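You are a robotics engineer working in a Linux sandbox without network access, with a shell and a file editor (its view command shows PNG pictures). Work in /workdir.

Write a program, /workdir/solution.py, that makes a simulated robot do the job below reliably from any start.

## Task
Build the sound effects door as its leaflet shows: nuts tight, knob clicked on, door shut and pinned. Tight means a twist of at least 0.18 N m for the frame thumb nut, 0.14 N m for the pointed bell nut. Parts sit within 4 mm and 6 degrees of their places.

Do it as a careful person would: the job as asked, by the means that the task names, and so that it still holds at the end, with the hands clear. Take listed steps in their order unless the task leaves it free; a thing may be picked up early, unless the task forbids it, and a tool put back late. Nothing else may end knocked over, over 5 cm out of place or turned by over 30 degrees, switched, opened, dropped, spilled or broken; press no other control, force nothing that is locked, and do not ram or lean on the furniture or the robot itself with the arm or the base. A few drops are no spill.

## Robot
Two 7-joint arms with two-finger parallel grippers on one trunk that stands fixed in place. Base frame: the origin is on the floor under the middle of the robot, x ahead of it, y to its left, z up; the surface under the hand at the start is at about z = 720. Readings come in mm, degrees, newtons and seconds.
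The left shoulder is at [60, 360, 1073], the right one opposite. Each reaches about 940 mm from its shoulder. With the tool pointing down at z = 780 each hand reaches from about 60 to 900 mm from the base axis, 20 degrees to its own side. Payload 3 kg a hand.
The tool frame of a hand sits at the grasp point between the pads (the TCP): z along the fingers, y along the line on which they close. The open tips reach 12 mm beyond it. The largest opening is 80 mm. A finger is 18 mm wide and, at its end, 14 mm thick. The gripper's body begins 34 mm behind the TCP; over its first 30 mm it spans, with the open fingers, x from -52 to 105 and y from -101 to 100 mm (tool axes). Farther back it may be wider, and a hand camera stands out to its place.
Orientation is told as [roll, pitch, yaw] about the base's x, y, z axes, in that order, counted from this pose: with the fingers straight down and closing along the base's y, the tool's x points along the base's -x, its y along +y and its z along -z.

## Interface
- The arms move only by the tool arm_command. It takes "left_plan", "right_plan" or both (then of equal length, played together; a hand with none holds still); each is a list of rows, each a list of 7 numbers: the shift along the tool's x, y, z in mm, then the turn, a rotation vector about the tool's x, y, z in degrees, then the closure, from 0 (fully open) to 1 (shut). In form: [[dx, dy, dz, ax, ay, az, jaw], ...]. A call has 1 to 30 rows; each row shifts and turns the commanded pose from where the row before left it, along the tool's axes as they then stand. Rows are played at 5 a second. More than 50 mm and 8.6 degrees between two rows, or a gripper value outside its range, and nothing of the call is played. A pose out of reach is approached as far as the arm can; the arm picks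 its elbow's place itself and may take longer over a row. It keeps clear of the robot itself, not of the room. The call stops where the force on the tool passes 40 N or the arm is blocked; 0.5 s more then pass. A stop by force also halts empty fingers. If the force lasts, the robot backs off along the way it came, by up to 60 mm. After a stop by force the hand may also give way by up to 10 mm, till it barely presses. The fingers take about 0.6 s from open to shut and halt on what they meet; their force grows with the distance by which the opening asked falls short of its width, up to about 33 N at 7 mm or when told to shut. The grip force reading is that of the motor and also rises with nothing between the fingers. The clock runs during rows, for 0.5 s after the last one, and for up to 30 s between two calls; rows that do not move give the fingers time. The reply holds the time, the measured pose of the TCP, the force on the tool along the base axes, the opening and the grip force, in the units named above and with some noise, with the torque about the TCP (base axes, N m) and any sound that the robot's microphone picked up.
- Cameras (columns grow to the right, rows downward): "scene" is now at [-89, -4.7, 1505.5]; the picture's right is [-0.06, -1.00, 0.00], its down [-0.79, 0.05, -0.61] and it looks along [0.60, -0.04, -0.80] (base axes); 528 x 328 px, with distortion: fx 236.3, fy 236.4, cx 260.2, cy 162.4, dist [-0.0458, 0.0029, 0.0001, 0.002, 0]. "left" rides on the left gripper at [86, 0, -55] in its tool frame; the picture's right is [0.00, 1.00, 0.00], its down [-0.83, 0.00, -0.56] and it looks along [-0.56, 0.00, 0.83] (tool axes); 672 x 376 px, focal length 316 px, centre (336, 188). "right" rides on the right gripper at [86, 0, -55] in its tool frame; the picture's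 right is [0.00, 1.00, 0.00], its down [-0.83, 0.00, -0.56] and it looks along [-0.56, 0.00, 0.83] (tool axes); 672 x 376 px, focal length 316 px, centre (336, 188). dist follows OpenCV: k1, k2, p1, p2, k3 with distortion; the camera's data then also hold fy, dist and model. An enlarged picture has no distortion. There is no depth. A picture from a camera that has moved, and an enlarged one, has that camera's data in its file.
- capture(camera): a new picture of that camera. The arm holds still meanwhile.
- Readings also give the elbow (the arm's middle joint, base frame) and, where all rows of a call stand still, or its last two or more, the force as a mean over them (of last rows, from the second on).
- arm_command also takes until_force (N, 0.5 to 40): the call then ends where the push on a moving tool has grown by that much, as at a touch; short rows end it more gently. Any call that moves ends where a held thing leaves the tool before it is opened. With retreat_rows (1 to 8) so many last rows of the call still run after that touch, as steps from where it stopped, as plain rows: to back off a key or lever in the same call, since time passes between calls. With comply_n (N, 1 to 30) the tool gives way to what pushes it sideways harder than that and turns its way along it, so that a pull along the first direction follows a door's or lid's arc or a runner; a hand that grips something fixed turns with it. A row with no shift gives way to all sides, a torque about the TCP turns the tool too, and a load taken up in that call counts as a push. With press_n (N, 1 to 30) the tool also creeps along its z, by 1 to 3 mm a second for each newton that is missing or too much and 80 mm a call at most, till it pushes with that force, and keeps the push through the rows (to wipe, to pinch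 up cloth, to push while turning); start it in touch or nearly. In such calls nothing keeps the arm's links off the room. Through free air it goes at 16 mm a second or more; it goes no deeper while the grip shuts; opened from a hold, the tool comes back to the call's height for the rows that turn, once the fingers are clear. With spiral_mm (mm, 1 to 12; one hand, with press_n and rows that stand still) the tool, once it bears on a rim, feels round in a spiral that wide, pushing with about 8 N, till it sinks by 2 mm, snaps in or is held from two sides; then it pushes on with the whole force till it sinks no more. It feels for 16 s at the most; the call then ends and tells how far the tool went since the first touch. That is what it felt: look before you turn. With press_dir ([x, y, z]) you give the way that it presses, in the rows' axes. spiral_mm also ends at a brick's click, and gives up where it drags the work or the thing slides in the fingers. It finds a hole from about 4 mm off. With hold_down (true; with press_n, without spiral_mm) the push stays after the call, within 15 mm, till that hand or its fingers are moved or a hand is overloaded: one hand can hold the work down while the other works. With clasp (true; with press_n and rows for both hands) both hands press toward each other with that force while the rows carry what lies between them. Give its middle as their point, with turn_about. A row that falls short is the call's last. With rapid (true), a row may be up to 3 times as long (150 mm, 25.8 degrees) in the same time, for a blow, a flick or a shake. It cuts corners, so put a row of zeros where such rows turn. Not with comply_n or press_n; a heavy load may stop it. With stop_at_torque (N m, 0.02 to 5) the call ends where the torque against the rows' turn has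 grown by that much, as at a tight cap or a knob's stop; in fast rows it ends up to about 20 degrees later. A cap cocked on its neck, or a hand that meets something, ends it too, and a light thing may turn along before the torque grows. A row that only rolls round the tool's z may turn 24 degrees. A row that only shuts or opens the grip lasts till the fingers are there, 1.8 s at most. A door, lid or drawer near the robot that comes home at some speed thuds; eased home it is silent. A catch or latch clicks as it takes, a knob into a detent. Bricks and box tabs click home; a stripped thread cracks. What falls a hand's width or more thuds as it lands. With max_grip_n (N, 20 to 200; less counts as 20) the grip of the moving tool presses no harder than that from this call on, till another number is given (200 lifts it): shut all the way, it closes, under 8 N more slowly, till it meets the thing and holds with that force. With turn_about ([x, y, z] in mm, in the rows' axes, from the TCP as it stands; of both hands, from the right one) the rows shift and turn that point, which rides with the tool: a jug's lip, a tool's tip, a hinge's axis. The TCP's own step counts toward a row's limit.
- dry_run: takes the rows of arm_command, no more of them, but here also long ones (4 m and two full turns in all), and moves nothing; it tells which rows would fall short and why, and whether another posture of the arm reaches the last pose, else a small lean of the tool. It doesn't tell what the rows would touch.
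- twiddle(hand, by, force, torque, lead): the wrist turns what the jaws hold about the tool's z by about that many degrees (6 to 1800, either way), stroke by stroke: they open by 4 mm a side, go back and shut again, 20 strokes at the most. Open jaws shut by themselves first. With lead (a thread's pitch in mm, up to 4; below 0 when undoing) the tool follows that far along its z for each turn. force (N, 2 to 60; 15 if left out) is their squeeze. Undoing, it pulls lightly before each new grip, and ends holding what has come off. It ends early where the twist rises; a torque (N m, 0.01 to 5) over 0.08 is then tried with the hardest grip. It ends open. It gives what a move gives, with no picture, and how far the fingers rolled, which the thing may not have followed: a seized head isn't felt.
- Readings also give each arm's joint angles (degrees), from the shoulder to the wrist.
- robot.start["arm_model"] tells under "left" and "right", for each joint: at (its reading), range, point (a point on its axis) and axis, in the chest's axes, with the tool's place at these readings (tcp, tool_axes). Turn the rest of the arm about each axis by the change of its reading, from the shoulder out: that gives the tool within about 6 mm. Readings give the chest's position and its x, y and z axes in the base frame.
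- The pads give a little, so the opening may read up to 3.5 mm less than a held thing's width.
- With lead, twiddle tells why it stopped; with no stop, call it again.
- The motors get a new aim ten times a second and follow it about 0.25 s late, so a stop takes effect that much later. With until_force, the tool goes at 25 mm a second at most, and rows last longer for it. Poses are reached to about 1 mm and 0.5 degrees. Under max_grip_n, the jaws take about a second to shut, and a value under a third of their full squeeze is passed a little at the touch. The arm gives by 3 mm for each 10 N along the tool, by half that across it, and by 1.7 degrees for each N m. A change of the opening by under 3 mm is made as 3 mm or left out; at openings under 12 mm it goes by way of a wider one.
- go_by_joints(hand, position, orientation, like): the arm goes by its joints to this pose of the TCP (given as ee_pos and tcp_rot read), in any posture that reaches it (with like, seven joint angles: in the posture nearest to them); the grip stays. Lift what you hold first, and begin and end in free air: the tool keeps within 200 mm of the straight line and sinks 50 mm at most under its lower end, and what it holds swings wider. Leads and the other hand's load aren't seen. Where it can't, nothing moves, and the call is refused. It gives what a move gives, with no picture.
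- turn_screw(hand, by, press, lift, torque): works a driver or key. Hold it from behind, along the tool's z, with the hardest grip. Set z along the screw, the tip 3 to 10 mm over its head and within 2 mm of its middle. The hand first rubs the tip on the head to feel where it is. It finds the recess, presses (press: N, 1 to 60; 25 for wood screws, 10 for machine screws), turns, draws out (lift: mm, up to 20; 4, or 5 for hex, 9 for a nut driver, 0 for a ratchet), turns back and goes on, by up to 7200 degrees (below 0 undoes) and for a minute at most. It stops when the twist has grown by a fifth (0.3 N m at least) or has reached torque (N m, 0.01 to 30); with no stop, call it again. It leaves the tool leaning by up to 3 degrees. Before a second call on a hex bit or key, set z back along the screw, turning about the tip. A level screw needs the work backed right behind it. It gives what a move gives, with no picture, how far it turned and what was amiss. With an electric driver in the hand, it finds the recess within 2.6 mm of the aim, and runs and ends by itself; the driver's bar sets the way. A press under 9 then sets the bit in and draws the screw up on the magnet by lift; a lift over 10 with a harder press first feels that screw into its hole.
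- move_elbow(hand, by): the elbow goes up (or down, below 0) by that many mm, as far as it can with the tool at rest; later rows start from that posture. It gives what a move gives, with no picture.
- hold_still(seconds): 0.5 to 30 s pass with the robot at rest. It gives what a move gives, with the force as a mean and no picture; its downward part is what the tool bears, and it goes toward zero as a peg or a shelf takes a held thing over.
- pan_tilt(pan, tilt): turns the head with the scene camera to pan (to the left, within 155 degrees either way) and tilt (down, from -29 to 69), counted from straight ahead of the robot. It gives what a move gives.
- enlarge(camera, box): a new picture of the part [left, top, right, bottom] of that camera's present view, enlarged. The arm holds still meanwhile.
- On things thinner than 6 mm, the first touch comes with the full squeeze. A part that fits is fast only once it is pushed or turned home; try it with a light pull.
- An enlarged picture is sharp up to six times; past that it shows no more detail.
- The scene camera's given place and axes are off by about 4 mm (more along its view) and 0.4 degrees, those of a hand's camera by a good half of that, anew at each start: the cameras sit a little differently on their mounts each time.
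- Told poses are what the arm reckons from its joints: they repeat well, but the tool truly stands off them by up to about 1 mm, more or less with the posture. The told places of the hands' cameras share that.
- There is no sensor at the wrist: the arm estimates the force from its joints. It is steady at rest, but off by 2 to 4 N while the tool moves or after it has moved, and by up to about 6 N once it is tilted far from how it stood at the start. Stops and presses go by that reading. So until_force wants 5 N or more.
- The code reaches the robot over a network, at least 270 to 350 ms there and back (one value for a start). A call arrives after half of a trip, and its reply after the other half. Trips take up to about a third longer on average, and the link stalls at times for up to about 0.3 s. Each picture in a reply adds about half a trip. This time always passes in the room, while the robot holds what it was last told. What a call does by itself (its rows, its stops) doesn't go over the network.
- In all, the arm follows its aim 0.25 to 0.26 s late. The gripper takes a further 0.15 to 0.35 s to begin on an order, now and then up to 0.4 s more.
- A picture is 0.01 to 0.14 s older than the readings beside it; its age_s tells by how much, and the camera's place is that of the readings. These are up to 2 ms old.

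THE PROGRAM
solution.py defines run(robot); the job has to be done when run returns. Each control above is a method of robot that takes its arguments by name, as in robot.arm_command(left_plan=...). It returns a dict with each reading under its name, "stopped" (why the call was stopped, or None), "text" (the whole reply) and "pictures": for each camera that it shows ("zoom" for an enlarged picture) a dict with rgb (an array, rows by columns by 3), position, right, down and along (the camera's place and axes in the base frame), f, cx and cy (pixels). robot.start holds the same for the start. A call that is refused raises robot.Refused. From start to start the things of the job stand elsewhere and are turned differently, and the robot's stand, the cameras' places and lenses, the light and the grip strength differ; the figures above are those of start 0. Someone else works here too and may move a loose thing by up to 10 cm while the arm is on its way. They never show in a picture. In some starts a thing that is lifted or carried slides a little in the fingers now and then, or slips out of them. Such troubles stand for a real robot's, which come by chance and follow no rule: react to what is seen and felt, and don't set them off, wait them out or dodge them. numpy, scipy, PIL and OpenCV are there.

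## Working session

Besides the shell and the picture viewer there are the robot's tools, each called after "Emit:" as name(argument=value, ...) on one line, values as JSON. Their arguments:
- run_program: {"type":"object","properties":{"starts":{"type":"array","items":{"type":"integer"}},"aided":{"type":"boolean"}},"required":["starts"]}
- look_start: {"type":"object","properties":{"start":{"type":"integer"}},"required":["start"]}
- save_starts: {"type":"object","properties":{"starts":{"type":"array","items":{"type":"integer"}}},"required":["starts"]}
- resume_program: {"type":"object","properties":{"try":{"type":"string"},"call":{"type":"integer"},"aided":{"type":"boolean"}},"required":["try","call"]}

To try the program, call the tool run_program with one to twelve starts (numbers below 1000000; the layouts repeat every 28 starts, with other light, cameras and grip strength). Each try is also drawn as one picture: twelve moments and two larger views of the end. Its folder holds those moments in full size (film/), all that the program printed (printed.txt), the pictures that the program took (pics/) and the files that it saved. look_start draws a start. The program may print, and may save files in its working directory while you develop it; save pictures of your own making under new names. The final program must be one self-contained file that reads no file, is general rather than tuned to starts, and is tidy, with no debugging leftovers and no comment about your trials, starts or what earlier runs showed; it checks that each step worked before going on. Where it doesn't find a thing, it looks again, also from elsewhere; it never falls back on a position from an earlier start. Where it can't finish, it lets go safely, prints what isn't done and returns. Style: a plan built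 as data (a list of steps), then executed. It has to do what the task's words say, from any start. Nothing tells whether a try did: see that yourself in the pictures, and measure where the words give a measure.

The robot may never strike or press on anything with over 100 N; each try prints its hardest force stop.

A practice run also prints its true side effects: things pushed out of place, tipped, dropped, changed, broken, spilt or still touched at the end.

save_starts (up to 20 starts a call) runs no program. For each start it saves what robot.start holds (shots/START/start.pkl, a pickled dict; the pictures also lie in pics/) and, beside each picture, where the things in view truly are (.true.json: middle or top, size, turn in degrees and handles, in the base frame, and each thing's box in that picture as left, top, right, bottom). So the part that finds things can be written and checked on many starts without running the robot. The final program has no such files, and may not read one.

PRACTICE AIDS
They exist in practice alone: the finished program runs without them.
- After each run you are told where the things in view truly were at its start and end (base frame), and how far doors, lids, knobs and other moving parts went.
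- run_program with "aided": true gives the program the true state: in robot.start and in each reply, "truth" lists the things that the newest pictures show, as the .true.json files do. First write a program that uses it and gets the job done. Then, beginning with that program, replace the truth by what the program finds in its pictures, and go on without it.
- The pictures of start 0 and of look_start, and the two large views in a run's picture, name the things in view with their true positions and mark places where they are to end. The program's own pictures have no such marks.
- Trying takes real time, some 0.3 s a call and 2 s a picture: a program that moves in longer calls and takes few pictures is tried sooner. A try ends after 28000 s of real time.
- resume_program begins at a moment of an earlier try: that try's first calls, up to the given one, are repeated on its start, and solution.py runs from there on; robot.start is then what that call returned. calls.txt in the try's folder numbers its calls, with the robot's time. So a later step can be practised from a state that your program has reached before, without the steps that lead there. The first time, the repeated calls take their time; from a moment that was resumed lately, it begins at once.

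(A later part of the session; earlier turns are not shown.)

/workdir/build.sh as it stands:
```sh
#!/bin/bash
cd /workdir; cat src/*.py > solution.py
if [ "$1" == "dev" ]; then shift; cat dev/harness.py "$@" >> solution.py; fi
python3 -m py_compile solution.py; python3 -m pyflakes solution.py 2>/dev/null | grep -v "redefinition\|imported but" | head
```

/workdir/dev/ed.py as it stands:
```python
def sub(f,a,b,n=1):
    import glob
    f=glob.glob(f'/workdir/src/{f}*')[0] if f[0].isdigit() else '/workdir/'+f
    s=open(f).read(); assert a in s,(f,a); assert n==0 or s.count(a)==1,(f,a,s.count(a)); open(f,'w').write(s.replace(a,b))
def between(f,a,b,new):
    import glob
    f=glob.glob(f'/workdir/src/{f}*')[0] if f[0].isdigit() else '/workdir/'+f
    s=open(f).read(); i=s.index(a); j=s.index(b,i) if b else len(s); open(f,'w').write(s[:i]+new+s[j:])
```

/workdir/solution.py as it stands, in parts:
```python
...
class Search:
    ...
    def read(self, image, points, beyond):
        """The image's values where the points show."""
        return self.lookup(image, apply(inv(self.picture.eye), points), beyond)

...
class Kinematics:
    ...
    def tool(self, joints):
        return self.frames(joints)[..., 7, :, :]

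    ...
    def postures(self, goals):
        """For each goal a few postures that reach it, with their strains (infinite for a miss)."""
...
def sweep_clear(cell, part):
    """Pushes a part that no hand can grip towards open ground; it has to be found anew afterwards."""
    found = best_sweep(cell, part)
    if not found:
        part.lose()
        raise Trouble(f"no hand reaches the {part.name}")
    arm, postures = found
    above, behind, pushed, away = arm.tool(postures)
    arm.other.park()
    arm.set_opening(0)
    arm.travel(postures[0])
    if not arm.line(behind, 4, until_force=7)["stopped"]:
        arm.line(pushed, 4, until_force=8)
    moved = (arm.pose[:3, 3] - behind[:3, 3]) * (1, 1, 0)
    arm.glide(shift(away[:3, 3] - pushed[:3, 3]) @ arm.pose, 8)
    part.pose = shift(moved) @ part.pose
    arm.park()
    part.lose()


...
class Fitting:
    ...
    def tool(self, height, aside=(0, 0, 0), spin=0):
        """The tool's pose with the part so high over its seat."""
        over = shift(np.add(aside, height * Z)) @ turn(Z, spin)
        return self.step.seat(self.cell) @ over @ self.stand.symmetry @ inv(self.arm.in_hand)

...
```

```bash
cd /workdir; cat src/00_head* src/10_geometry* src/60_arm* src/70_cell*
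```

```text
"""Builds the sound effects door as its leaflet shows.

Lengths are in mm and angles in degrees; poses are 4x4 matrices in the base frame.
Seen from the front of the finished door, a part's x points right, y back and z up.
"""
import contextlib
import functools
import itertools
from dataclasses import dataclass

import cv2
import numpy as np
from scipy.sparse.csgraph import dijkstra
from scipy.spatial import cKDTree
from scipy.spatial.transform import Rotation


# ---------------------------------------------------------------- geometry

X, Y, Z = np.eye(3)
TABLE_Z = 720.0
TOOL_DOWN = np.diag([-1.0, 1.0, -1.0, 1.0])
CHANCE = np.random.default_rng(0)


def unit(v):
    v = np.asarray(v, float)
    return v / np.maximum(np.linalg.norm(v, axis=-1, keepdims=True), 1e-12)


def dot(a, b):
    return np.einsum("...i,...i->...", a, b)


def frame(rotation=np.eye(3), position=(0, 0, 0)):
    pose = np.zeros(np.shape(rotation)[:-2] + (4, 4))
    pose[..., :3, :3], pose[..., :3, 3], pose[..., 3, 3] = rotation, position, 1
    return pose


def shift(*xyz):
    return frame(position=xyz[0] if len(xyz) == 1 else xyz)


def turn(axis, degrees):
    return frame(Rotation.from_rotvec(unit(axis) * degrees, degrees=True).as_matrix())


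def inv(pose):
    return frame(pose[:3, :3].T, -pose[:3, :3].T @ pose[:3, 3])


def apply(pose, points):
    return np.asarray(points, float) @ pose[:3, :3].T + pose[:3, 3]


def apply_each(poses, points):
    """The points as each of many poses places them."""
    return np.float32(points) @ np.float32(poses[:, :3, :3].transpose(0, 2, 1)) + np.float32(poses[:, None, :3, 3])


def twist(pose):
    """A pose as its shift and its rotation vector."""
    return np.r_[pose[:3, 3], Rotation.from_matrix(pose[:3, :3]).as_rotvec(degrees=True)]


def from_twist(six):
    return frame(Rotation.from_rotvec(six[..., 3:], degrees=True).as_matrix(), six[..., :3])


def gap(a, b):
    """The distance and the angle between two poses."""
    step = twist(inv(a) @ b)
    return np.linalg.norm(step[:3]), np.linalg.norm(step[3:])


def angle_between(a, b):
    return np.degrees(np.arccos(np.clip(dot(unit(a), unit(b)), -1, 1)))


def align(a, b):
    """The smallest turn that takes direction a to direction b."""
    axis = np.cross(a, b)
    if np.linalg.norm(axis) < 1e-9:
        axis = np.cross(a, X if abs(unit(a)[0]) < 0.9 else Y)
    return turn(axis, angle_between(a, b))


def heading(degrees):
    return np.array([np.cos(np.radians(degrees)), np.sin(np.radians(degrees)), 0.0])


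def azimuth(v):
    return np.degrees(np.arctan2(v[1], v[0]))


# ---------------------------------------------------------------- moving an arm

OPEN_AIR = 300.0    # how high over the table a hand is clear of everything


class Trouble(Exception):
    """A step did not go as it should."""


def told_angles(tool):
    """A tool's roll, pitch and yaw as the robot counts them."""
    yaw = azimuth(-tool[:, 0])
    rest = turn(Z, -yaw) @ tool @ TOOL_DOWN
    return [float(angle) for angle in (azimuth((rest[1, 1], -rest[1, 2])), azimuth((rest[0, 0], -rest[2, 0])), yaw)]


class Arm(Kinematics):
    """One arm with its gripper and its camera."""

    def __init__(self, cell, side):
        super().__init__(side, cell.robot.start)
        self.cell, self.side = cell, side
        self.jaw, self.lens, self.vias = 0.0, LENS, []
        self.load, self.grip, self.in_hand = None, None, None
        parking = shift(330, 520 if side == "left" else -520, 1100) @ TOOL_DOWN
        postures, strains = self.postures(parking[None])
        self.parked = postures[0, np.argmin(strains[0])]

    def reading(self, name):
        return np.array(self.cell.readings[f"{self.side}_{name}"], float)

    @property
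    def pose(self):
        angles = Rotation.from_euler("xyz", self.reading("tcp_rot"), degrees=True)
        return frame(angles.as_matrix(), self.reading("ee_pos")) @ TOOL_DOWN

    @property
    def joints(self):
        return self.from_reading(self.reading("joint angles"))

    @property
    def opening(self):
        return float(self.reading("grip_width"))

    @property
    def other(self):
        return next(arm for arm in self.cell.arms if arm is not self)

    def solids(self, joints, loaded=True):
        """The solids of the arm, its hand and its load, each with its poses for many postures."""
        tools = self.tool(np.atleast_2d(joints))
        load = carry(tools @ self.in_hand, self.load.shape.solids) if self.load and loaded else []
        return hand_solids(tools, self.opening) + load + self.link_solids(joints)

    def berth(self, joints=None):
        """The arm's solids as the other arm must reckon with them: the robot keeps its links well apart."""
        joints = self.joints if joints is None else joints
        links = [(poses, half + BERTH, is_round) for poses, half, is_round in self.link_solids(joints)]
        return self.solids(joints) + links

    def play(self, poses, **options):
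        """Leads the tool through the poses, one a row, and returns the last reply."""
        steps = [twist(inv(a) @ b) for a, b in zip([self.pose] + list(poses), poses)]
        rows = [[*map(float, step), self.jaw] for step in steps]
        for first in range(0, len(rows), 30):
            reply = self.cell.call("arm_command", **{f"{self.side}_plan": rows[first:first + 30]}, **options)
            if reply["stopped"]:
                break
        return reply

    def line(self, goal, stride=20.0, rest=0, **options):
        """Moves the tool straight to the goal, by about stride mm a row."""
        start = self.pose
        step = twist(inv(start) @ goal)
        rows = int(np.ceil(max(np.linalg.norm(step[:3]) / stride, np.linalg.norm(step[3:]) / 5, 1)))
        poses = [start @ from_twist(step * (i + 1) / rows) for i in range(rows)]
        return self.play(poses + [goal] * rest, **options)

    def expect_free(self, reply):
        if reply["stopped"]:
            raise Trouble(f"the {self.side} arm was stopped: {reply['stopped']}")

    def glide(self, goal, stride=15.0):
        """Moves straight through free air, and stops at an unexpected touch."""
        self.expect_free(self.line(goal, stride, until_force=12))

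    def set_opening(self, opening, **options):
        jaw = float(np.clip(1 - opening / 80, 0, 1))
        if jaw != self.jaw or abs(opening - self.opening) > 3:
            self.jaw = jaw
            self.play([self.pose] * 2, **options)

    def way_out(self, joints, room, margin):
        """The nearest posture with enough room that a straight move reaches without coming closer to anything."""
        tool, here = self.tool(joints), room.clearance(self.solids(joints), margin)[0]
        slopes = [unit(heading(side) + rise * Z) for rise in (2, 0.5) for side in range(0, 360, 45)]
        directions = np.array([Z, -tool[:3, 2], *slopes])
        postures = np.tile(joints, (len(directions), 1))
        best, most = joints, here
        for length in range(12, 260, 12):
            if most >= margin or not len(directions):
                break
            goals = np.array([shift(length * direction) @ tool for direction in directions])
            postures, reached = self.solve(goals, postures, 6)
            clear = np.where(reached, room.clearance(self.solids(postures), margin), -np.inf)
            if clear.max() > most:
                best, most = postures[clear.argmax()], clear.max()
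            directions, postures = directions[clear > here - 1.5], postures[clear > here - 1.5]
        return best, most

    def passes(self, a, b, room, margin):
        way = np.linspace(a, b, int(np.abs(b - a).max() / 2) + 2)
        return all(room.clearance(self.solids(way[part]), margin).min() >= margin
                   for part in (slice(len(way) // 10, None, 5), slice(None)))

    def detour(self, start, end, room, margin):
        """The shortest clear chain of postures from start to end; a load should stay over the table."""
        between = start + np.clip(CHANCE.uniform(-0.6, 1.6, (90, 1)), 0, 1) * (end - start)
        tools = self.tool(between)
        tools[:, :3, 3] += CHANCE.uniform((-260, -140, -60), (40, 140, 280), (90, 3))
        vias, reached = self.solve(tools, between, 20, 0.2)
        vias = np.vstack([vias[reached & (self.strain(vias) < MOST_STRAIN)], self.parked, *self.vias[-12:]])
        nodes = np.vstack([start, end, vias[room.clearance(self.solids(vias), 50) >= margin + 3]])
        points, clear = self.tool(nodes)[:, :3, 3], set()
        places, tolls = np.c_[nodes, points / 4], 8 + 50 * (bool(self.load) and self.cell.table.margin(points) < 50)
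        lengths = np.linalg.norm(places[:, None] - places, axis=2) + np.reshape(tolls, (-1, 1)) + tolls
        for _ in range(250):
            nexts = dijkstra(lengths, indices=1, return_predecessors=True)[1]
            path = [0]
            while path[-1] not in (1, -9999):
                path.append(nexts[path[-1]])
            if path[-1] != 1:
                break
            for leg in sorted(set(zip(path, path[1:])) - clear):
                if not self.passes(*nodes[list(leg)], room, margin):
                    lengths[leg] = lengths[leg[::-1]] = np.inf
                    break
                clear.add(leg)
            else:
                self.vias += list(nodes[path[1:-1]])
                return list(nodes[path])
        return None

    def route(self, source, goal, room, tightness=(0.85, 0.7, 0.55, 0.45)):
        """Postures that lead from one to another without touching anything, or None."""
        (start, first), (end, last) = (self.way_out(joints, room, 36) for joints in (source, goal))
        for margin in np.multiply(tightness, min(first, last)):
            way = [start, end] if self.passes(start, end, room, margin) else self.detour(start, end, room, margin)
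            if way:
                return np.array([source, *way, goal])
        return None

    def travel(self, goal):
        """Takes the arm to a posture through free air."""
        room = self.cell.room(self.other.berth())
        if max(gap(self.pose, self.tool(goal))) > 2:
            legs = [self.route(self.joints, goal, room)]
            if legs[0] is None:
                legs = [self.route(self.joints, self.parked, room), self.route(self.parked, goal, room)]
            if any(leg is None for leg in legs):
                raise Trouble(f"the {self.side} arm finds no clear way")
            self.follow(np.vstack(legs))
        if np.abs(goal - self.joints).max() > 25:
            self.swing_elbow(goal, room)

    def follow(self, way):
        """Leads the tool as it goes with a chain of postures, easing in and out."""
        fine = np.vstack([np.linspace(a, b, 60) for a, b in zip(way, way[1:])])
        tools = self.tool(fine)
        steps = np.array([gap(a, b) for a, b in zip(tools, tools[1:])])
        cost = np.max([steps[:, 0] / 28, steps[:, 1] / 5.5, np.abs(np.diff(fine, axis=0)).max(axis=1) / 7], axis=0)
        along = np.r_[0, np.cumsum(cost)]
        share = np.linspace(0, 1, int(along[-1] * 1.05) + 3)[1:]
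        marks = along[-1] * (share - 0.4 * np.sin(2 * np.pi * share) / (2 * np.pi))
        postures = np.array([np.interp(marks, along, joint) for joint in fine.T]).T
        self.expect_free(self.play(list(self.tool(postures))))

    def swing_elbow(self, goal, room):
        """Changes from the posture that the robot has chosen to the planned one, as far as that is safe.

        The tool sways meanwhile, so below the open air this is done by small steps.
        """
        pose, chain = self.tool(goal), [self.joints]
        if height_over_table(self.solids(goal))[0] > OPEN_AIR:
            chain.append(goal)
        else:
            for left in range(int(np.abs(goal - chain[0]).max() / 22) + 1, 0, -1):
                chain += list(self.solve(pose[None], [chain[-1] + (goal - chain[-1]) / left], 20)[0])
            if not all(np.abs(b - a).max() < 45 and self.passes(a, b, room, 5) for a, b in zip(chain, chain[1:])):
                return
        for posture in chain[1:]:
            try:
                reply = self.cell.call("go_by_joints", hand=self.side, position=pose[:3, 3].tolist(),
                                       orientation=told_angles(pose), like=self.to_reading(posture).tolist())
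            except Trouble:
                return
            self.expect_free(reply)

    def waiting(self):
        """The posture in which the arm keeps out of the way; a load stays over the table."""
        if not self.load:
            return self.parked
        tools = np.array([shift(x, np.sign(self.shoulder[1]) * y, 1120) @ TOOL_DOWN
                          for y in (480, 380, 280) for x in (400, 500, 600)])
        postures, strains = self.postures(tools[[np.argmax(self.cell.table.margin(tools[:, :3, 3]) > 70)]])
        return postures[0, np.argmin(strains[0])]

    def park(self):
        posture = self.waiting()
        if gap(self.pose, self.tool(posture))[0] > 20:
            self.travel(posture)

    def capture(self):
        data = self.cell.call("capture", camera=self.side)["pictures"][self.side]
        self.cell.readings[f"{self.side}_tcp_rot"] = told_angles(told_pose(data) @ inv(LENS))
        eye = (self.pose @ self.lens)[:3, 3]
        blockers = [(at, *solid) for at, *solid in self.cell.robot_solids()
                    if distance_to(apply(inv(at), eye), *solid) > 20]
        return Picture(data, self.side, self.pose, self.lens, blockers)

    def rate(self, room, paths, openings):
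        """Postures for short paths of tool poses, and their costs (infinite if one won't do)."""
        count, length = paths.shape[:2]
        postures, costs = np.zeros((count, length, 7)), np.full(count, np.inf)
        openings = np.broadcast_to(openings, count)
        hands = hand_solids(paths.reshape(-1, 4, 4), np.repeat(openings, length))
        left = np.flatnonzero(height_over_table(hands).reshape(count, length).min(axis=1) > 1.2)
        if len(left):
            joints, strains = self.postures(paths[left, 0])
            postures[left, 0], costs[left] = joints[range(len(left)), strains.argmin(axis=1)], strains.min(axis=1)
        for k in range(1, length):
            left = np.flatnonzero(costs < MOST_STRAIN)
            if len(left):
                postures[left, k], reached = self.solve(paths[left, k], postures[left, k - 1], 18, 0.2)
                costs[left] = np.where(reached, np.maximum(costs[left], self.strain(postures[left, k])), np.inf)
        costs[costs >= MOST_STRAIN] = np.inf
        for k in range(length):
            left = np.flatnonzero(np.isfinite(costs))
            if len(left):
                links = room.clearance(self.link_solids(postures[left, k]), 60)
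                cramped = ((60 - links) / 40) ** 2 / 2 + np.maximum(20 - links, 0) / 8
                costs[left] += np.where(links > 10, cramped, np.inf)
        left = np.flatnonzero(np.isfinite(costs))
        if len(left):
            hand = swept_clearance(room, paths[left], openings[left])
            costs[left] += np.where(hand > 1.5, (np.maximum(12 - hand, 0) / 11) ** 3 + (25 - hand) / 200, np.inf)
        return postures, costs


def swept_clearance(room, paths, openings):
    """How close (25 at the most) a hand comes to anything on each of many paths that run straight from pose to pose."""
    corners, least = paths.swapaxes(0, 1), np.full(len(paths), 25.0)
    stages = [(tools, 25) for tools in corners]
    for a, b in zip(corners, corners[1:]):
        length = np.linalg.norm((b - a)[:, :3, 3], axis=1).max()
        stages += [(tools, 9) for tools in np.linspace(a, b, int(length / 12) + 2)[1:-1]]
    for tools, enough in stages:
        left = np.flatnonzero(least > 0)
        if len(left):
            clear = room.clearance(hand_solids(tools[left], openings[left]), enough, False)
            least[left] = np.where(clear < enough, np.minimum(least[left], clear), least[left])
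    return least


# ---------------------------------------------------------------- the robot and its table

PADS = shift(0, 0, PAD_MIDDLE)
SLIDE_IN_HAND = (0.7, 0.3, 0.7, 0.7, 1.5, 0.7)
LOOSE_ON_TABLE = (6, 6, 0.7, 0.1, 0.1, 5)
FREE = (5, 5, 5, 5, 5, 5)
NEAR, WIDE, WIDEST = (1.5, 1.2, 0.8, 0.8), (5, 2.5, 1.2, 0.8), (12, 8, 5, 2.5, 1.2, 0.8)
SLIDES = (2, -2, 4, -4, 6.5, -6.5, 9, -9, 13, -13, 20, -20)
STANCE_ERROR = (1.2, 1.2, 1.2, 0.12, 0.12, 0.12)
NEARLY_SHUT = 2


class Cell:
    """The robot, the things on its table and what is known of where they are."""

    def __init__(self, robot):
        self.robot, self.readings = robot, dict(robot.start)
        self.arms = [Arm(self, side) for side in ("left", "right")]
        self.table, self.scene_lens, self.pan = None, np.eye(4), robot.start["head pan, tilt"][0]
        self.done, self.ajar = [], NEARLY_SHUT
        self.things = {kind: Thing(kind, kind) for kind in SHAPES if kind != "thumb nut"}
        self.things.update({name: Thing(name, "thumb nut") for name in ("first nut", "second nut")})

    def __getitem__(self, name):
        return self.things[name]

    def call(self, control, **arguments):
        try:
            reply = getattr(self.robot, control)(**arguments)
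        except self.robot.Refused as refusal:
            raise Trouble(f"{control} was refused: {refusal}") from None
        self.readings.update(reply)
        reply["stopped"] = reply.get("stopped") or next((key for key in reply if "out of reach" in key), None)
        for arm in self.arms:
            if arm.load:
                self.move(arm.load, arm.pose @ arm.in_hand)
        return reply

    def nudge(self, moves, rows=1):
        """Shifts the aims of both hands at once."""
        plans = {f"{arm.side}_plan": [[*(move @ arm.pose[:3, :3] / rows).tolist(), 0, 0, 0, arm.jaw]] * rows
                 for arm, move in moves.items()}
        return self.call("arm_command", **plans)

    def known(self):
        return [thing for thing in self.things.values() if thing.pose is not None]

    def built(self):
        return [self["plinth"]] + [thing for thing in self.things.values() if thing.fitted_by]

    def companions(self, thing):
        """A thing, and what goes with it where someone moves it."""
        return {"plinth": self.built(), "door": [thing, self["door rest"]]}.get(thing.kind, [thing])

    def move(self, thing, pose):
        """Takes a thing to be at a pose, with all that is fitted to it."""
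        for other in self.built()[1:]:
            if other.fitted_by.host == thing.name:
                self.move(other, pose @ inv(thing.pose) @ other.pose)
        thing.pose = pose

    def loose(self):
        return [thing for thing in self.known() if not thing.fitted_by and not self.holder(thing)]

    def holder(self, thing):
        return next((arm for arm in self.arms if arm.load is thing), None)

    def room(self, solids=(), without=()):
        """The things that no hand holds, and further solids that are given with many poses."""
        points = [thing.points() for thing in self.known() if not self.holder(thing) and thing not in without]
        points += [self.table.clutter] if self.table else []
        return Room(np.vstack(points + [skin(every(solids), 16.0), [[0, 0, 0]]]))

    def robot_solids(self):
        return [solid for arm in self.arms for solid in single(arm.solids(arm.joints, loaded=False))]

    def zoom(self, camera, size, middle, half):
        """The data of an enlargement, whose box is kept within a picture of that size."""
        middle = np.clip(middle, half + 0.01, size - half - 0.01)
        return self.call("enlarge", camera=camera, box=np.r_[middle - half, middle + half].tolist())["pictures"]["zoom"]

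    def enlarge(self, picture, point, across):
        """An enlarged picture that is about so many mm high round a point, if the point is in view."""
        local = apply(inv(picture.eye), point)
        if local[2] < 20 or not picture.shows(picture.pixels(local)):
            return []
        half = picture.size / 2 / np.clip(picture.size[1] * local[2] / (picture.f * across), 1.5, 6)
        data = self.zoom(picture.camera, picture.size, picture.pixels(local) + 0.5, half)
        return [Picture(data, picture.camera, picture.stance, picture.lens, picture.blockers)]

    def park(self):
        for arm in sorted(self.arms, key=lambda arm: -abs(arm.pose[1, 3])):
            arm.park()

    def overview(self, aside=0):
        """One sharp picture of all the table within reach, pieced together from enlargements of the scene."""
        self.park()
        self.call("pan_tilt", pan=self.pan + aside, tilt=48)
        scene, tiles = self.robot.start["pictures"]["scene"], []
        size = np.array(scene["rgb"].shape[1::-1])
        half = size / 2 * scene["f"] / OVERVIEW_FOCUS
        for sight in map(np.array, itertools.product((0, -0.49, 0.49), (-0.12, 0.17, -0.41))):
            middle = sight * (1 + scene["dist"][0] * (sight @ sight)) * scene["f"] + (scene["cx"], scene["cy"])
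            tiles.append(self.zoom("scene", size, middle, half))
        return Picture(stitched(tiles), "scene", told_pose(tiles[0]), self.scene_lens, self.robot_solids())

    def pivot(self, thing):
        """The unknown pose of a fitted part's pivot on its host; after its step it is expected right on its seat."""
        step, to_host = thing.fitted_by, inv(self[thing.fitted_by.host].pose)
        pose, seat = (to_host @ whole @ shift(step.pivot) for whole in (thing.pose, step.seat(self)))
        if step not in self.done:
            return Unknown(pose, step.play)
        spin = azimuth((inv(seat) @ pose)[:2, 0])
        spin = spin if thing.kind in ROUND + ("door",) else 180 * round(spin / 180)
        return Unknown(seat @ turn(Z, spin), np.multiply(step.play, (1, 1, 0.25, 1, 1, 1)), pose)

    def chain(self, thing, chains, camera, doubt=1.0, slid=0):
        """The links of a thing's pose, with the freedoms that it has where it is."""
        if thing not in chains:
            arm, step = self.holder(thing), thing.fitted_by
            if arm:
                slide = np.multiply(SLIDE_IN_HAND, (doubt, 1, doubt, 1, doubt, 1))
                slide += 0 if camera == arm.side else STANCE_ERROR
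                chains[thing] = [arm.pose, Unknown(PADS @ turn(Y, slid), slide), inv(PADS) @ arm.in_hand]
            elif step:
                host = self.chain(self[step.host], chains, camera)
                chains[thing] = host + [self.pivot(thing), inv(shift(step.pivot))]
            elif thing.rest is None:
                chains[thing] = [Unknown(thing.pose @ shift(thing.centre), FREE), shift(-thing.centre)]
            else:
                chains[thing] = [Unknown(thing.spot(), LOOSE_ON_TABLE), thing.rest]
        return chains[thing]

    def attempt(self, pictures, things, reaches, slid=0):
        """One fit of things to pictures: the things' chains and the shares of their edges that were found."""
        camera, chains, errors = pictures[0].camera, {}, {id(pictures[0].stance): np.eye(4)}
        views = [(picture, [picture.stance, errors.setdefault(id(picture.stance), Unknown(np.eye(4), STANCE_ERROR)),
                            picture.lens], picture.blockers, []) for picture in pictures]
        items = [(thing.shape, self.chain(thing, chains, camera, reaches[0] / 1.5, slid)) for thing in things]
        others = [solid for thing in self.known() if thing not in things for solid in thing.solids()]
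        return chains, np.array(fit(views, items, others, reaches))

    def merit(self, chains, shares):
        """How well a fit explains its pictures; a slide in a hand has to earn its keep."""
        slides = [twist(inv(PADS) @ chain[1].pose) for thing, chain in chains.items() if self.holder(thing)]
        return shares.sum() - min(0.02 * np.abs(slides).sum(), 0.2)

    def measure(self, pictures, things, needed=None, least=0.5):
        """Fits things to pictures, in the terms of the first picture's stance.

        Returns the needed things that agree too little with the pictures; if there are any, nothing changes.
        """
        chains, shares = self.attempt(pictures, things, NEAR)
        wider = [(WIDE, 0, 0.97, shares.size), (WIDEST, 0, 0.6, shares.size)]
        wider += [(WIDE, slid, 0.8, 1) for slid in SLIDES if self.holder(things[0])]
        for reaches, slid, enough, count in wider:
            if shares[:count].min() < enough:
                other = self.attempt(pictures, things, reaches, slid)
                if self.merit(*other) > self.merit(chains, shares) + 0.02:
                    chains, shares = other
        unseen = [thing for thing, share in zip(things, shares) if share < least and thing in (needed or things)]
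        if not unseen:
            moved = list(things) + (self.built() if self["plinth"] in chains else [])
            for thing, chain in [(thing, self.chain(thing, chains, pictures[0].camera)) for thing in moved]:
                thing.pose = chain_pose(chain)
                if self.holder(thing):
                    self.holder(thing).in_hand = chain_pose(chain[1:])
        return unseen
```

```bash
cd /workdir; python3 - <<'E'
exec(open('/workdir/dev/ed.py').read())
sub('80',"    above, behind, pushed, away = arm.tool(postures)\n","    behind, pushed, away = arm.tool(postures[1:])\n")
E
./build.sh; cp solution.py sol_clean_k.py; rm -rf src_bak_k; cp -r src src_bak_k; grep -n "truth\|open(\|pickle" solution.py; tail -3 solution.py
```

```text
    stand_down(cell)
    left = [step.title for step in PLAN[len(cell.done):]]
    print(f"Not done: {'; '.join(left)}." if left else "The door is built, shut and pinned.")
```

Emit:
run_program(starts=[164,165,166,167,168,169,170,171,172,173,174,175])

```text
start 164: the program ran to its end; ended at 1421 s after 599 calls; force stops 0; side effects: none; picture: runs/040_start164/film.png
truly, at the start (base frame, mm): door plinth middle [591.0, 208.0, 740.0], turned -136.0 degrees; hinge post middle [668.0, 383.0, 741.0], turned -134.0 degrees; latch post middle [409.0, 53.0, 745.0], turned -136.0 degrees; small door middle [523.0, -80.0, 806.0], turned -149.0 degrees; lintel middle [436.0, 104.0, 746.0], turned -46.0 degrees; bell dome middle [616.0, 55.0, 729.0], turned -17.0 degrees; locking pin middle [816.0, 207.0, 727.0], turned -108.0 degrees; china door knob middle [885.0, 212.0, 733.0], turned 146.0 degrees; frame thumb nut middle [717.0, 418.0, 727.0], turned 42.0 degrees; frame thumb nut middle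 [735.0, 208.0, 727.0], turned 155.0 degrees; pointed bell nut middle [481.0, 310.0, 731.0], turned -50.0 degrees; slotted door rest middle [530.0, -89.0, 732.0], turned -149.0 degrees; door leaflet middle [823.0, -73.0, 853.0], turned -140.0 degrees; pin block middle [753.0, 152.0, 735.0], turned -135.0 degrees
truly, at the end (base frame, mm): door plinth middle [591.0, 208.0, 740.0], turned -136.0 degrees; hinge post middle [647.0, 249.0, 842.0], turned -136.0 degrees; latch post middle [547.0, 158.0, 842.0], turned -136.0 degrees; small door middle [587.0, 208.0, 841.0], turned -136.0 degrees; lintel middle [436.0, 104.0, 746.0], turned -46.0 degrees; bell dome middle [616.0, 55.0, 729.0], turned -17.0 degrees; locking pin middle [883.0, 133.0, 727.0], turned -133.0 degrees; china door knob middle [560.0, 196.0, 820.0], turned -136.0 degrees; frame thumb nut middle [740.0, 475.0, 727.0], turned 13.0 degrees; frame thumb nut middle [539.0, -2.0, 727.0], turned -84.0 degrees; pointed bell nut middle [481.0, 310.0, 731.0], turned -50.0 degrees
Trouble with the step 'pin the door': the left hand has not got the pin.
Trouble with the step 'hang the door': the right arm was stopped: right hand out of reach, approached as far as the arm can.
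Trouble with the step 'hang the door': the right arm was stopped: right hand out of reach, approached as far as the arm can.
Trouble with the step 'pin the door': the left arm was stopped: stopped in row 15 (left hand): the held thing left the tool; the commanded pose is now the measured one.
Trouble with the step 'pin the door': no hand reaches the pin.
Trouble with the step 'pin the door': no hand reaches the pin.
Trouble with the step 'pin the door': no hand reaches the pin.
Trouble with the step 'pin the door': no hand reaches the pin.
Trouble with the step 'pin the door': no hand reaches the pin.
Trouble with the step 'pin the door': no hand reaches the pin.
Trouble with the step 'pin the door': no hand reaches the pin.
Stopping: the step 'pin the door' is given up.
Not done: pin the door; lay the lintel on the posts; tighten a thumb nut on the hinge post; tighten a thumb nut on the latch post; put the dome on; tighten the bell nut.

start 165: the program ran to its end; ended at 1794 s after 572 calls; force stops 0; side effects: none; picture: runs/040_start165/film.png
truly, at the start (base frame, mm): door plinth middle [649.0, 155.0, 740.0], turned -128.0 degrees; hinge post middle [724.0, 298.0, 741.0], turned -135.0 degrees; latch post middle [384.0, 19.0, 745.0], turned -125.0 degrees; small door middle [609.0, -62.0, 806.0], turned -128.0 degrees; lintel middle [496.0, 27.0, 746.0], turned -41.0 degrees; bell dome middle [541.0, 270.0, 729.0], turned 33.0 degrees; locking pin middle [761.0, 57.0, 727.0], turned 45.0 degrees; china door knob middle [837.0, 273.0, 733.0], turned 51.0 degrees; frame thumb nut middle [410.0, 196.0, 727.0], turned -58.0 degrees; frame thumb nut middle [547.0, 356.0, 727.0], turned -158.0 degrees; pointed bell nut middle [480.0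, 175.0, 731.0], turned 52.0 degrees; door leaflet middle [826.0, -108.0, 853.0], turned -128.0 degrees; slotted door rest middle [619.0, -68.0, 732.0], turned -128.0 degrees; pin block middle [788.0, 117.0, 735.0], turned -135.0 degrees
truly, at the end (base frame, mm): door plinth middle [649.0, 154.0, 740.0], turned -127.0 degrees; hinge post middle [699.0, 204.0, 841.0], turned -127.0 degrees; latch post middle [614.0, 99.0, 841.0], turned -128.0 degrees; small door middle [645.0, 155.0, 842.0], turned -128.0 degrees; lintel middle [663.0, 145.0, 951.0], turned 53.0 degrees; bell dome middle [663.0, 145.0, 957.0], turned 132.0 degrees; china door knob middle [620.0, 139.0, 821.0], turned -128.0 degrees; frame thumb nut middle [704.0, 200.0, 950.0], turned -2.0 degrees; frame thumb nut middle [620.0, 89.0, 950.0], turned -122.0 degrees; pointed bell nut middle [663.0, 145.0, 978.0], turned 41.0 degrees
Trouble with the step 'put the dome on': the left arm was stopped: stopped in row 8 (left hand): the held thing left the tool; the commanded pose is now the measured one.
The door is built, shut and pinned.

start 166: the program ran to its end; ended at 1789 s after 536 calls; force stops 0; side effects: none; picture: runs/040_start166/film.png
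truly, at the start (base frame, mm): door plinth middle [616.0, -34.0, 740.0], turned -134.0 degrees; hinge post middle [688.0, 171.0, 741.0], turned -140.0 degrees; latch post middle [421.0, -212.0, 745.0], turned -143.0 degrees; small door middle [571.0, -309.0, 806.0], turned -140.0 degrees; lintel middle [459.0, -104.0, 746.0], turned -39.0 degrees; bell dome middle [712.0, -154.0, 729.0], turned 92.0 degrees; locking pin middle [563.0, -191.0, 727.0], turned 73.0 degrees; china door knob middle [450.0, -12.0, 733.0], turned -170.0 degrees; frame thumb nut middle [826.0, 56.0, 727.0], turned -68.0 degrees; frame thumb nut middle [583.0, 109.0, 727.0], turned 72.0 degrees; pointed bell nut middle [483.0, 26.0, 731.0], turned -156.0 degrees; slotted door rest middle [579.0, -316.0, 732.0], turned -140.0 degrees; pin block middle [753.0, -60.0, 735.0], turned -135.0 degrees
truly, at the end (base frame, mm): door plinth middle [616.0, -34.0, 740.0], turned -134.0 degrees; hinge post middle [671.0, 10.0, 842.0], turned -134.0 degrees; latch post middle [574.0, -84.0, 842.0], turned -134.0 degrees; small door middle [612.0, -33.0, 842.0], turned -135.0 degrees; lintel middle [628.0, -45.0, 952.0], turned 46.0 degrees; bell dome middle [627.0, -45.0, 957.0], turned -132.0 degrees; locking pin middle [561.0, -72.0, 859.0], turned 21.0 degrees; china door knob middle [584.0, -45.0, 821.0], turned 45.0 degrees; frame thumb nut middle [579.0, -95.0, 951.0], turned -149.0 degrees; frame thumb nut middle [676.0, 5.0, 950.0], turned 155.0 degrees; pointed bell nut middle [628.0, -45.0, 978.0], turned -136.0 degrees
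The door is built, shut and pinned.

start 167: the program ran to its end; ended at 1818 s after 536 calls; force stops 0; side effects: none; picture: runs/040_start167/film.png
truly, at the start (base frame, mm): door plinth middle [635.0, 56.0, 740.0], turned 135.0 degrees; hinge post middle [792.0, 242.0, 741.0], turned -143.0 degrees; latch post middle [448.0, -22.0, 745.0], turned -123.0 degrees; small door middle [601.0, -131.0, 806.0], turned -125.0 degrees; lintel middle [533.0, 13.0, 746.0], turned -40.0 degrees; bell dome middle [683.0, 219.0, 729.0], turned -19.0 degrees; locking pin middle [736.0, 184.0, 727.0], turned 128.0 degrees; china door knob middle [533.0, 197.0, 733.0], turned 146.0 degrees; frame thumb nut middle [906.0, 280.0, 727.0], turned -103.0 degrees; frame thumb nut middle [452.0, 123.0, 727.0], turned 57.0 degrees; pointed bell nut middle [654.0, 315.0, 731.0], turned 177.0 degrees; slotted door rest middle [611.0, -136.0, 732.0], turned -125.0 degrees; door leaflet middle [945.0, -35.0, 853.0], turned -144.0 degrees; pin block middle [824.0, 81.0, 735.0], turned -135.0 degrees
truly, at the end (base frame, mm): door plinth middle [635.0, 56.0, 740.0], turned 135.0 degrees; hinge post middle [678.0, 0.0, 842.0], turned 135.0 degrees; latch post middle [585.0, 99.0, 841.0], turned 134.0 degrees; small door middle [636.0, 60.0, 842.0], turned 134.0 degrees; lintel middle [625.0, 45.0, 951.0], turned 135.0 degrees; bell dome middle [625.0, 44.0, 957.0], turned 66.0 degrees; locking pin middle [598.0, 112.0, 859.0], turned -51.0 degrees; china door knob middle [624.0, 88.0, 821.0], turned 134.0 degrees; frame thumb nut middle [673.0, -5.0, 950.0], turned -79.0 degrees; frame thumb nut middle [574.0, 95.0, 950.0], turned 17.0 degrees; pointed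 bell nut middle [625.0, 45.0, 978.0], turned 129.0 degrees
Trouble with the step 'lay the lintel on the posts': the right arm was stopped: stopped in row 4 (right hand): the held thing left the tool; the commanded pose is now the measured one.
The door is built, shut and pinned.

start 168: the program ran to its end; ended at 1816 s after 538 calls; force stops 0; side effects: none; picture: runs/040_start168/film.png
truly, at the start (base frame, mm): door plinth middle [622.0, -24.0, 740.0], turned -140.0 degrees; hinge post middle [702.0, 124.0, 741.0], turned -131.0 degrees; latch post middle [361.0, -147.0, 745.0], turned -125.0 degrees; small door middle [510.0, -279.0, 806.0], turned -141.0 degrees; lintel middle [456.0, -131.0, 746.0], turned -43.0 degrees; bell dome middle [859.0, 123.0, 729.0], turned -77.0 degrees; locking pin middle [634.0, -214.0, 727.0], turned -21.0 degrees; china door knob middle [715.0, -123.0, 733.0], turned -101.0 degrees; frame thumb nut middle [606.0, 259.0, 727.0], turned -39.0 degrees; frame thumb nut middle [396.0, -3.0, 727.0], turned 85.0 degrees; pointed bell nut middle [586.0, 116.0, 731.0], turned -70.0 degrees; slotted door rest middle [518.0, -286.0, 732.0], turned -141.0 degrees; door leaflet middle [820.0, -279.0, 853.0], turned -129.0 degrees
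truly, at the end (base frame, mm): door plinth middle [622.0, -24.0, 740.0], turned -140.0 degrees; hinge post middle [682.0, 14.0, 842.0], turned -140.0 degrees; latch post middle [575.0, -70.0, 841.0], turned -141.0 degrees; small door middle [619.0, -22.0, 842.0], turned -141.0 degrees; lintel middle [633.0, -36.0, 951.0], turned 40.0 degrees; bell dome middle [634.0, -36.0, 957.0], turned -127.0 degrees; locking pin middle [564.0, -56.0, 859.0], turned 37.0 degrees; china door knob middle [590.0, -32.0, 821.0], turned -141.0 degrees; frame thumb nut middle [686.0, 8.0, 950.0], turned -19.0 degrees; frame thumb nut middle [579.0, -81.0, 950.0], turned 80.0 degrees; pointed bell nut middle [633.0, -36.0, 978.0], turned -65.0 degrees
Trouble with the step 'lay the lintel on the posts': the lintel is not where it was.
The door is built, shut and pinned.

start 169: the program ran to its end; ended at 2234 s after 897 calls; force stops 3, the hardest at 59 N; side effects: fx rack on the floor; fx leaf on the floor; picture: runs/040_start169/film.png
truly, at the start (base frame, mm): door plinth middle [669.0, 280.0, 740.0], turned 48.0 degrees; hinge post middle [745.0, 464.0, 741.0], turned -131.0 degrees; latch post middle [462.0, 130.0, 745.0], turned -138.0 degrees; small door middle [569.0, 10.0, 806.0], turned -134.0 degrees; lintel middle [527.0, 159.0, 746.0], turned -45.0 degrees; bell dome middle [885.0, 297.0, 729.0], turned 46.0 degrees; locking pin middle [523.0, 274.0, 727.0], turned -70.0 degrees; china door knob middle [941.0, 389.0, 733.0], turned -36.0 degrees; frame thumb nut middle [579.0, 335.0, 727.0], turned -129.0 degrees; frame thumb nut middle [723.0, 181.0, 727.0], turned -19.0 degrees; pointed bell nut middle [356.0, 104.0, 731.0], turned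 -42.0 degrees; slotted door rest middle [578.0, 3.0, 732.0], turned -134.0 degrees; door leaflet middle [906.0, 35.0, 853.0], turned -147.0 degrees
truly, at the end (base frame, mm): door plinth middle [521.0, 400.0, 738.0], turned 127.0 degrees; hinge post middle [554.0, 340.0, 841.0], turned 127.0 degrees; latch post middle [476.0, 451.0, 839.0], turned 127.0 degrees; small door middle [395.0, -506.0, 17.0], turned -49.0 degrees; lintel middle [527.0, 159.0, 746.0], turned -45.0 degrees; bell dome middle [791.0, 525.0, 729.0], turned -74.0 degrees; locking pin middle [519.0, 250.0, 727.0], turned 87.0 degrees; china door knob middle [664.0, -126.0, 733.0], turned -6.0 degrees; frame thumb nut middle [961.0, 435.0, 727.0], turned -121.0 degrees; frame thumb nut middle [690.0, 99.0, 727.0], turned 100.0 degrees; pointed bell nut middle [356.0, 104.0, 731.0], turned -42.0 degrees
truly, parts that move: brown master mailer left inner wall turns from 90 (shut) to 0 (open) degrees: 0 at the start, 0 to 0 on the way, 0 at the end; brown master mailer left front ear turns from 90 (shut) to 0 (open) degrees: -0 at the start, -0 to -0 on the way, -0 at the end; brown master mailer left outer wall turns from 90 (shut) to 0 (open) degrees: -0 at the start, -0 to -0 on the way, -0 at the end; brown master mailer left back ear turns from 90 (shut) to 0 (open) degrees: 0 at the start, 0 to 0 on the way, 0 at the end; brown master mailer left wall top turns from 90 (shut) to 0 (open) degrees: 0 at the start, 0 to 0 on the way, 0 at the end
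Trouble with the step 'stand the hinge post in its socket': the hinge post does not go in.
Trouble with the step 'stand the hinge post in its socket': the plinth is not found.
Trouble with the step 'stand the hinge post in its socket': the plinth is not found.
Trouble with the step 'stand the hinge post in its socket': the left arm was stopped: stopped in row 21 (left hand): the force on the tool passed its limit at 46 N (the readings are from after the stop); the commanded pose is now the measured one.
Trouble with the step 'stand the hinge post in its socket': the plinth is not found.
Trouble with the step 'hang the door': the door is not where it was.
Trouble with the step 'hang the door': the right arm was stopped: stopped in row 10 (right hand): the force on the tool passed its limit at 40 N (the readings are from after the stop); the commanded pose is now the measured one.
Trouble with the step 'hang the door': the door is not found.
Trouble with the step 'hang the door': the door is not found.
Trouble with the step 'hang the door': the door is not found.
Trouble with the step 'hang the door': the right arm was stopped: stopped in row 18 (right hand): the force on the tool passed its limit at 59 N (the readings are from after the stop); the commanded pose is now the measured one.
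Trouble with the step 'hang the door': the door is not found.
Trouble with the step 'hang the door': the door is not found.
Stopping: the step 'hang the door' is given up.
Not done: hang the door; click the knob on; shut the door; pin the door; lay the lintel on the posts; tighten a thumb nut on the hinge post; tighten a thumb nut on the latch post; put the dome on; tighten the bell nut.

start 170: the program ran to its end; ended at 1632 s after 494 calls; force stops 0; side effects: none; picture: runs/040_start170/film.png
truly, at the start (base frame, mm): door plinth middle [676.0, 171.0, 740.0], turned -139.0 degrees; hinge post middle [818.0, 292.0, 741.0], turned -136.0 degrees; latch post middle [471.0, 48.0, 745.0], turned -141.0 degrees; small door middle [690.0, -23.0, 806.0], turned -120.0 degrees; lintel middle [520.0, 107.0, 746.0], turned -47.0 degrees; bell dome middle [660.0, 386.0, 729.0], turned 117.0 degrees; locking pin middle [749.0, 460.0, 727.0], turned 83.0 degrees; china door knob middle [861.0, 416.0, 733.0], turned -129.0 degrees; frame thumb nut middle [607.0, 272.0, 727.0], turned -147.0 degrees; frame thumb nut middle [516.0, 188.0, 727.0], turned 16.0 degrees; pointed bell nut middle [413.0, 16.0, 731.0], turned -113.0 degrees; slotted door rest middle [700.0, -27.0, 732.0], turned -120.0 degrees; door leaflet middle [851.0, -122.0, 853.0], turned -129.0 degrees; pin block middle [824.0, 152.0, 735.0], turned -135.0 degrees
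truly, at the end (base frame, mm): door plinth middle [676.0, 171.0, 740.0], turned -139.0 degrees; hinge post middle [734.0, 210.0, 842.0], turned -139.0 degrees; latch post middle [630.0, 124.0, 841.0], turned -139.0 degrees; small door middle [672.0, 173.0, 842.0], turned -139.0 degrees; lintel middle [686.0, 159.0, 951.0], turned 42.0 degrees; bell dome middle [687.0, 158.0, 957.0], turned -169.0 degrees; locking pin middle [618.0, 137.0, 859.0], turned 36.0 degrees; china door knob middle [643.0, 162.0, 821.0], turned 41.0 degrees; frame thumb nut middle [634.0, 113.0, 950.0], turned -67.0 degrees; frame thumb nut middle [738.0, 205.0, 950.0], turned 56.0 degrees; pointed bell nut middle [686.0, 159.0, 978.0], turned -73.0 degrees
The door is built, shut and pinned.

start 171: the program ran to its end; ended at 2087 s after 644 calls; force stops 0; side effects: none; picture: runs/040_start171/film.png
truly, at the start (base frame, mm): door plinth middle [608.0, 165.0, 740.0], turned -139.0 degrees; hinge post middle [772.0, 263.0, 741.0], turned -128.0 degrees; latch post middle [435.0, 28.0, 745.0], turned -139.0 degrees; small door middle [591.0, -83.0, 806.0], turned -131.0 degrees; lintel middle [493.0, 56.0, 746.0], turned -47.0 degrees; bell dome middle [858.0, 386.0, 729.0], turned 61.0 degrees; locking pin middle [723.0, 90.0, 727.0], turned -149.0 degrees; china door knob middle [452.0, 196.0, 733.0], turned 75.0 degrees; frame thumb nut middle [563.0, 293.0, 727.0], turned 149.0 degrees; frame thumb nut middle [760.0, 22.0, 727.0], turned 25.0 degrees; pointed bell nut middle [468.0, 258.0, 731.0], turned -147.0 degrees; door leaflet middle [857.0, -128.0, 853.0], turned -141.0 degrees; slotted door rest middle [600.0, -89.0, 732.0], turned -131.0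 degrees; pin block middle [788.0, 117.0, 735.0], turned -135.0 degrees
truly, at the end (base frame, mm): door plinth middle [608.0, 165.0, 740.0], turned -139.0 degrees; hinge post middle [667.0, 205.0, 842.0], turned -139.0 degrees; latch post middle [563.0, 118.0, 842.0], turned -139.0 degrees; small door middle [604.0, 167.0, 842.0], turned -139.0 degrees; lintel middle [619.0, 154.0, 951.0], turned -138.0 degrees; bell dome middle [619.0, 154.0, 957.0], turned -11.0 degrees; locking pin middle [550.0, 132.0, 859.0], turned 143.0 degrees; china door knob middle [576.0, 157.0, 821.0], turned -139.0 degrees; frame thumb nut middle [566.0, 107.0, 950.0], turned -125.0 degrees; frame thumb nut middle [671.0, 200.0, 950.0], turned -126.0 degrees; pointed bell nut middle [619.0, 154.0, 978.0], turned -140.0 degrees
Trouble with the step 'pin the door': the left hand has not got the pin.
Trouble with the step 'stand the latch post in its socket': the left arm was stopped: stopped in row 3 (left hand): the held thing left the tool; the commanded pose is now the measured one.
Trouble with the step 'lay the lintel on the posts': the left arm was stopped: stopped in row 9 (left hand): the held thing left the tool; the commanded pose is now the measured one.
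The door is built, shut and pinned.

start 172: the program ran to its end; ended at 1654 s after 498 calls; force stops 0; side effects: none; picture: runs/040_start172/film.png
truly, at the start (base frame, mm): door plinth middle [672.0, 184.0, 740.0], turned -135.0 degrees; hinge post middle [769.0, 331.0, 741.0], turned -134.0 degrees; latch post middle [422.0, 57.0, 745.0], turned -140.0 degrees; small door middle [654.0, 3.0, 806.0], turned -149.0 degrees; lintel middle [461.0, 151.0, 746.0], turned -55.0 degrees; bell dome middle [768.0, 114.0, 729.0], turned -109.0 degrees; locking pin middle [910.0, 258.0, 727.0], turned -161.0 degrees; china door knob middle [658.0, 318.0, 733.0], turned 137.0 degrees; frame thumb nut middle [773.0, 398.0, 727.0], turned 159.0 degrees; frame thumb nut middle [610.0, 358.0, 727.0], turned -38.0 degrees; pointed bell nut middle [643.0, 432.0, 731.0], turned 158.0 degrees; slotted door rest middle [661.0, -6.0, 732.0], turned -149.0 degrees
truly, at the end (base frame, mm): door plinth middle [672.0, 184.0, 740.0], turned -135.0 degrees; hinge post middle [728.0, 227.0, 842.0], turned -135.0 degrees; latch post middle [629.0, 134.0, 842.0], turned -136.0 degrees; small door middle [668.0, 185.0, 842.0], turned -136.0 degrees; lintel middle [684.0, 173.0, 951.0], turned 45.0 degrees; bell dome middle [684.0, 172.0, 957.0], turned -61.0 degrees; china door knob middle [640.0, 173.0, 821.0], turned -136.0 degrees; frame thumb nut middle [634.0, 123.0, 950.0], turned -2.0 degrees; frame thumb nut middle [733.0, 222.0, 950.0], turned 15.0 degrees; pointed bell nut middle [684.0, 173.0, 978.0], turned 137.0 degrees
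The door is built, shut and pinned.

start 173: the program ran to its end; ended at 1669 s after 507 calls; force stops 0; side effects: none; picture: runs/040_start173/film.png
truly, at the start (base frame, mm): door plinth middle [621.0, 153.0, 740.0], turned -142.0 degrees; hinge post middle [731.0, 311.0, 741.0], turned -134.0 degrees; latch post middle [371.0, 22.0, 745.0], turned -127.0 degrees; small door middle [582.0, -65.0, 806.0], turned -136.0 degrees; lintel middle [460.0, 59.0, 746.0], turned 137.0 degrees; bell dome middle [818.0, 335.0, 729.0], turned 37.0 degrees; locking pin middle [739.0, 82.0, 727.0], turned 109.0 degrees; china door knob middle [389.0, 197.0, 733.0], turned 59.0 degrees; frame thumb nut middle [612.0, 309.0, 727.0], turned -79.0 degrees; frame thumb nut middle [500.0, 267.0, 727.0], turned -30.0 degrees; pointed bell nut middle [661.0, 44.0, 731.0], turned 126.0 degrees; slotted door rest middle [590.0, -72.0, 732.0], turned -136.0 degrees; door leaflet middle [866.0, -79.0, 853.0], turned -123.0 degrees
truly, at the end (base frame, mm): door plinth middle [621.0, 153.0, 740.0], turned -142.0 degrees; hinge post middle [682.0, 189.0, 842.0], turned -142.0 degrees; latch post middle [573.0, 109.0, 842.0], turned -142.0 degrees; small door middle [618.0, 155.0, 842.0], turned -143.0 degrees; lintel middle [632.0, 140.0, 951.0], turned -141.0 degrees; bell dome middle [633.0, 140.0, 957.0], turned -14.0 degrees; locking pin middle [562.0, 123.0, 859.0], turned 14.0 degrees; china door knob middle [589.0, 146.0, 821.0], turned 37.0 degrees; frame thumb nut middle [576.0, 97.0, 950.0], turned 5.0 degrees; frame thumb nut middle [686.0, 183.0, 950.0], turned 13.0 degrees; pointed bell nut middle [632.0, 140.0, 978.0], turned -20.0 degrees
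The door is built, shut and pinned.

start 174: the program ran to its end; ended at 1841 s after 538 calls; force stops 0; side effects: none; picture: runs/040_start174/film.png
truly, at the start (base frame, mm): door plinth middle [643.0, 84.0, 740.0], turned -124.0 degrees; hinge post middle [724.0, 227.0, 741.0], turned -135.0 degrees; latch post middle [410.0, -15.0, 745.0], turned -134.0 degrees; small door middle [555.0, -172.0, 806.0], turned -130.0 degrees; lintel middle [476.0, 5.0, 746.0], turned -44.0 degrees; bell dome middle [829.0, 247.0, 729.0], turned -42.0 degrees; locking pin middle [740.0, 333.0, 727.0], turned -102.0 degrees; china door knob middle [563.0, 192.0, 733.0], turned -33.0 degrees; frame thumb nut middle [524.0, 154.0, 727.0], turned -63.0 degrees; frame thumb nut middle [369.0, -103.0, 727.0], turned -72.0 degrees; pointed bell nut middle [429.0, 118.0, 731.0], turned 87.0 degrees; slotted door rest middle [564.0, -178.0, 732.0], turned -130.0 degrees; door leaflet middle [920.0, -115.0, 853.0], turned -123.0 degrees; pin block middle [788.0, 46.0, 735.0], turned -135.0 degrees
truly, at the end (base frame, mm): door plinth middle [644.0, 84.0, 740.0], turned -124.0 degrees; hinge post middle [691.0, 136.0, 842.0], turned -124.0 degrees; latch post middle [611.0, 27.0, 842.0], turned -124.0 degrees; small door middle [640.0, 84.0, 842.0], turned -125.0 degrees; lintel middle [657.0, 75.0, 952.0], turned 57.0 degrees; bell dome middle [656.0, 70.0, 957.0], turned -78.0 degrees; locking pin middle [596.0, 37.0, 859.0], turned -131.0 degrees; china door knob middle [614.0, 67.0, 821.0], turned -125.0 degrees; frame thumb nut middle [618.0, 17.0, 950.0], turned 14.0 degrees; frame thumb nut middle [696.0, 132.0, 950.0], turned 17.0 degrees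; pointed bell nut middle [657.0, 75.0, 978.0], turned -18.0 degrees
Trouble with the step 'stand the hinge post in its socket': the hinge post is not where it was.
The door is built, shut and pinned.

start 175: the program ran to its end; ended at 1736 s after 524 calls; force stops 0; side effects: none; picture: runs/040_start175/film.png
truly, at the start (base frame, mm): door plinth middle [610.0, 106.0, 740.0], turned -129.0 degrees; hinge post middle [712.0, 230.0, 741.0], turned -130.0 degrees; latch post middle [424.0, -43.0, 745.0], turned -139.0 degrees; small door middle [597.0, -156.0, 806.0], turned -118.0 degrees; lintel middle [481.0, -17.0, 746.0], turned -43.0 degrees; bell dome middle [837.0, 286.0, 729.0], turned -133.0 degrees; locking pin middle [719.0, -22.0, 727.0], turned -37.0 degrees; china door knob middle [527.0, 229.0, 733.0], turned 59.0 degrees; frame thumb nut middle [823.0, 102.0, 727.0], turned -120.0 degrees; frame thumb nut middle [443.0, 155.0, 727.0], turned -54.0 degrees; pointed bell nut middle [710.0, -91.0, 731.0], turned -38.0 degrees; slotted door rest middle [608.0, -160.0, 732.0], turned -118.0 degrees; door leaflet middle [897.0, -136.0, 853.0], turned -130.0 degrees; pin block middle [788.0, 46.0, 735.0], turned -135.0 degrees
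truly, at the end (base frame, mm): door plinth middle [610.0, 106.0, 740.0], turned -129.0 degrees; hinge post middle [661.0, 154.0, 842.0], turned -129.0 degrees; latch post middle [573.0, 52.0, 842.0], turned -129.0 degrees; small door middle [606.0, 107.0, 842.0], turned -130.0 degrees; lintel middle [622.0, 97.0, 951.0], turned 51.0 degrees; bell dome middle [627.0, 100.0, 957.0], turned 177.0 degrees; china door knob middle [579.0, 92.0, 821.0], turned 50.0 degrees; frame thumb nut middle [579.0, 42.0, 951.0], turned -88.0 degrees; frame thumb nut middle [666.0, 150.0, 950.0], turned -7.0 degrees; pointed bell nut middle [622.0, 97.0, 978.0], turned -71.0 degrees
The door is built, shut and pinned.
```

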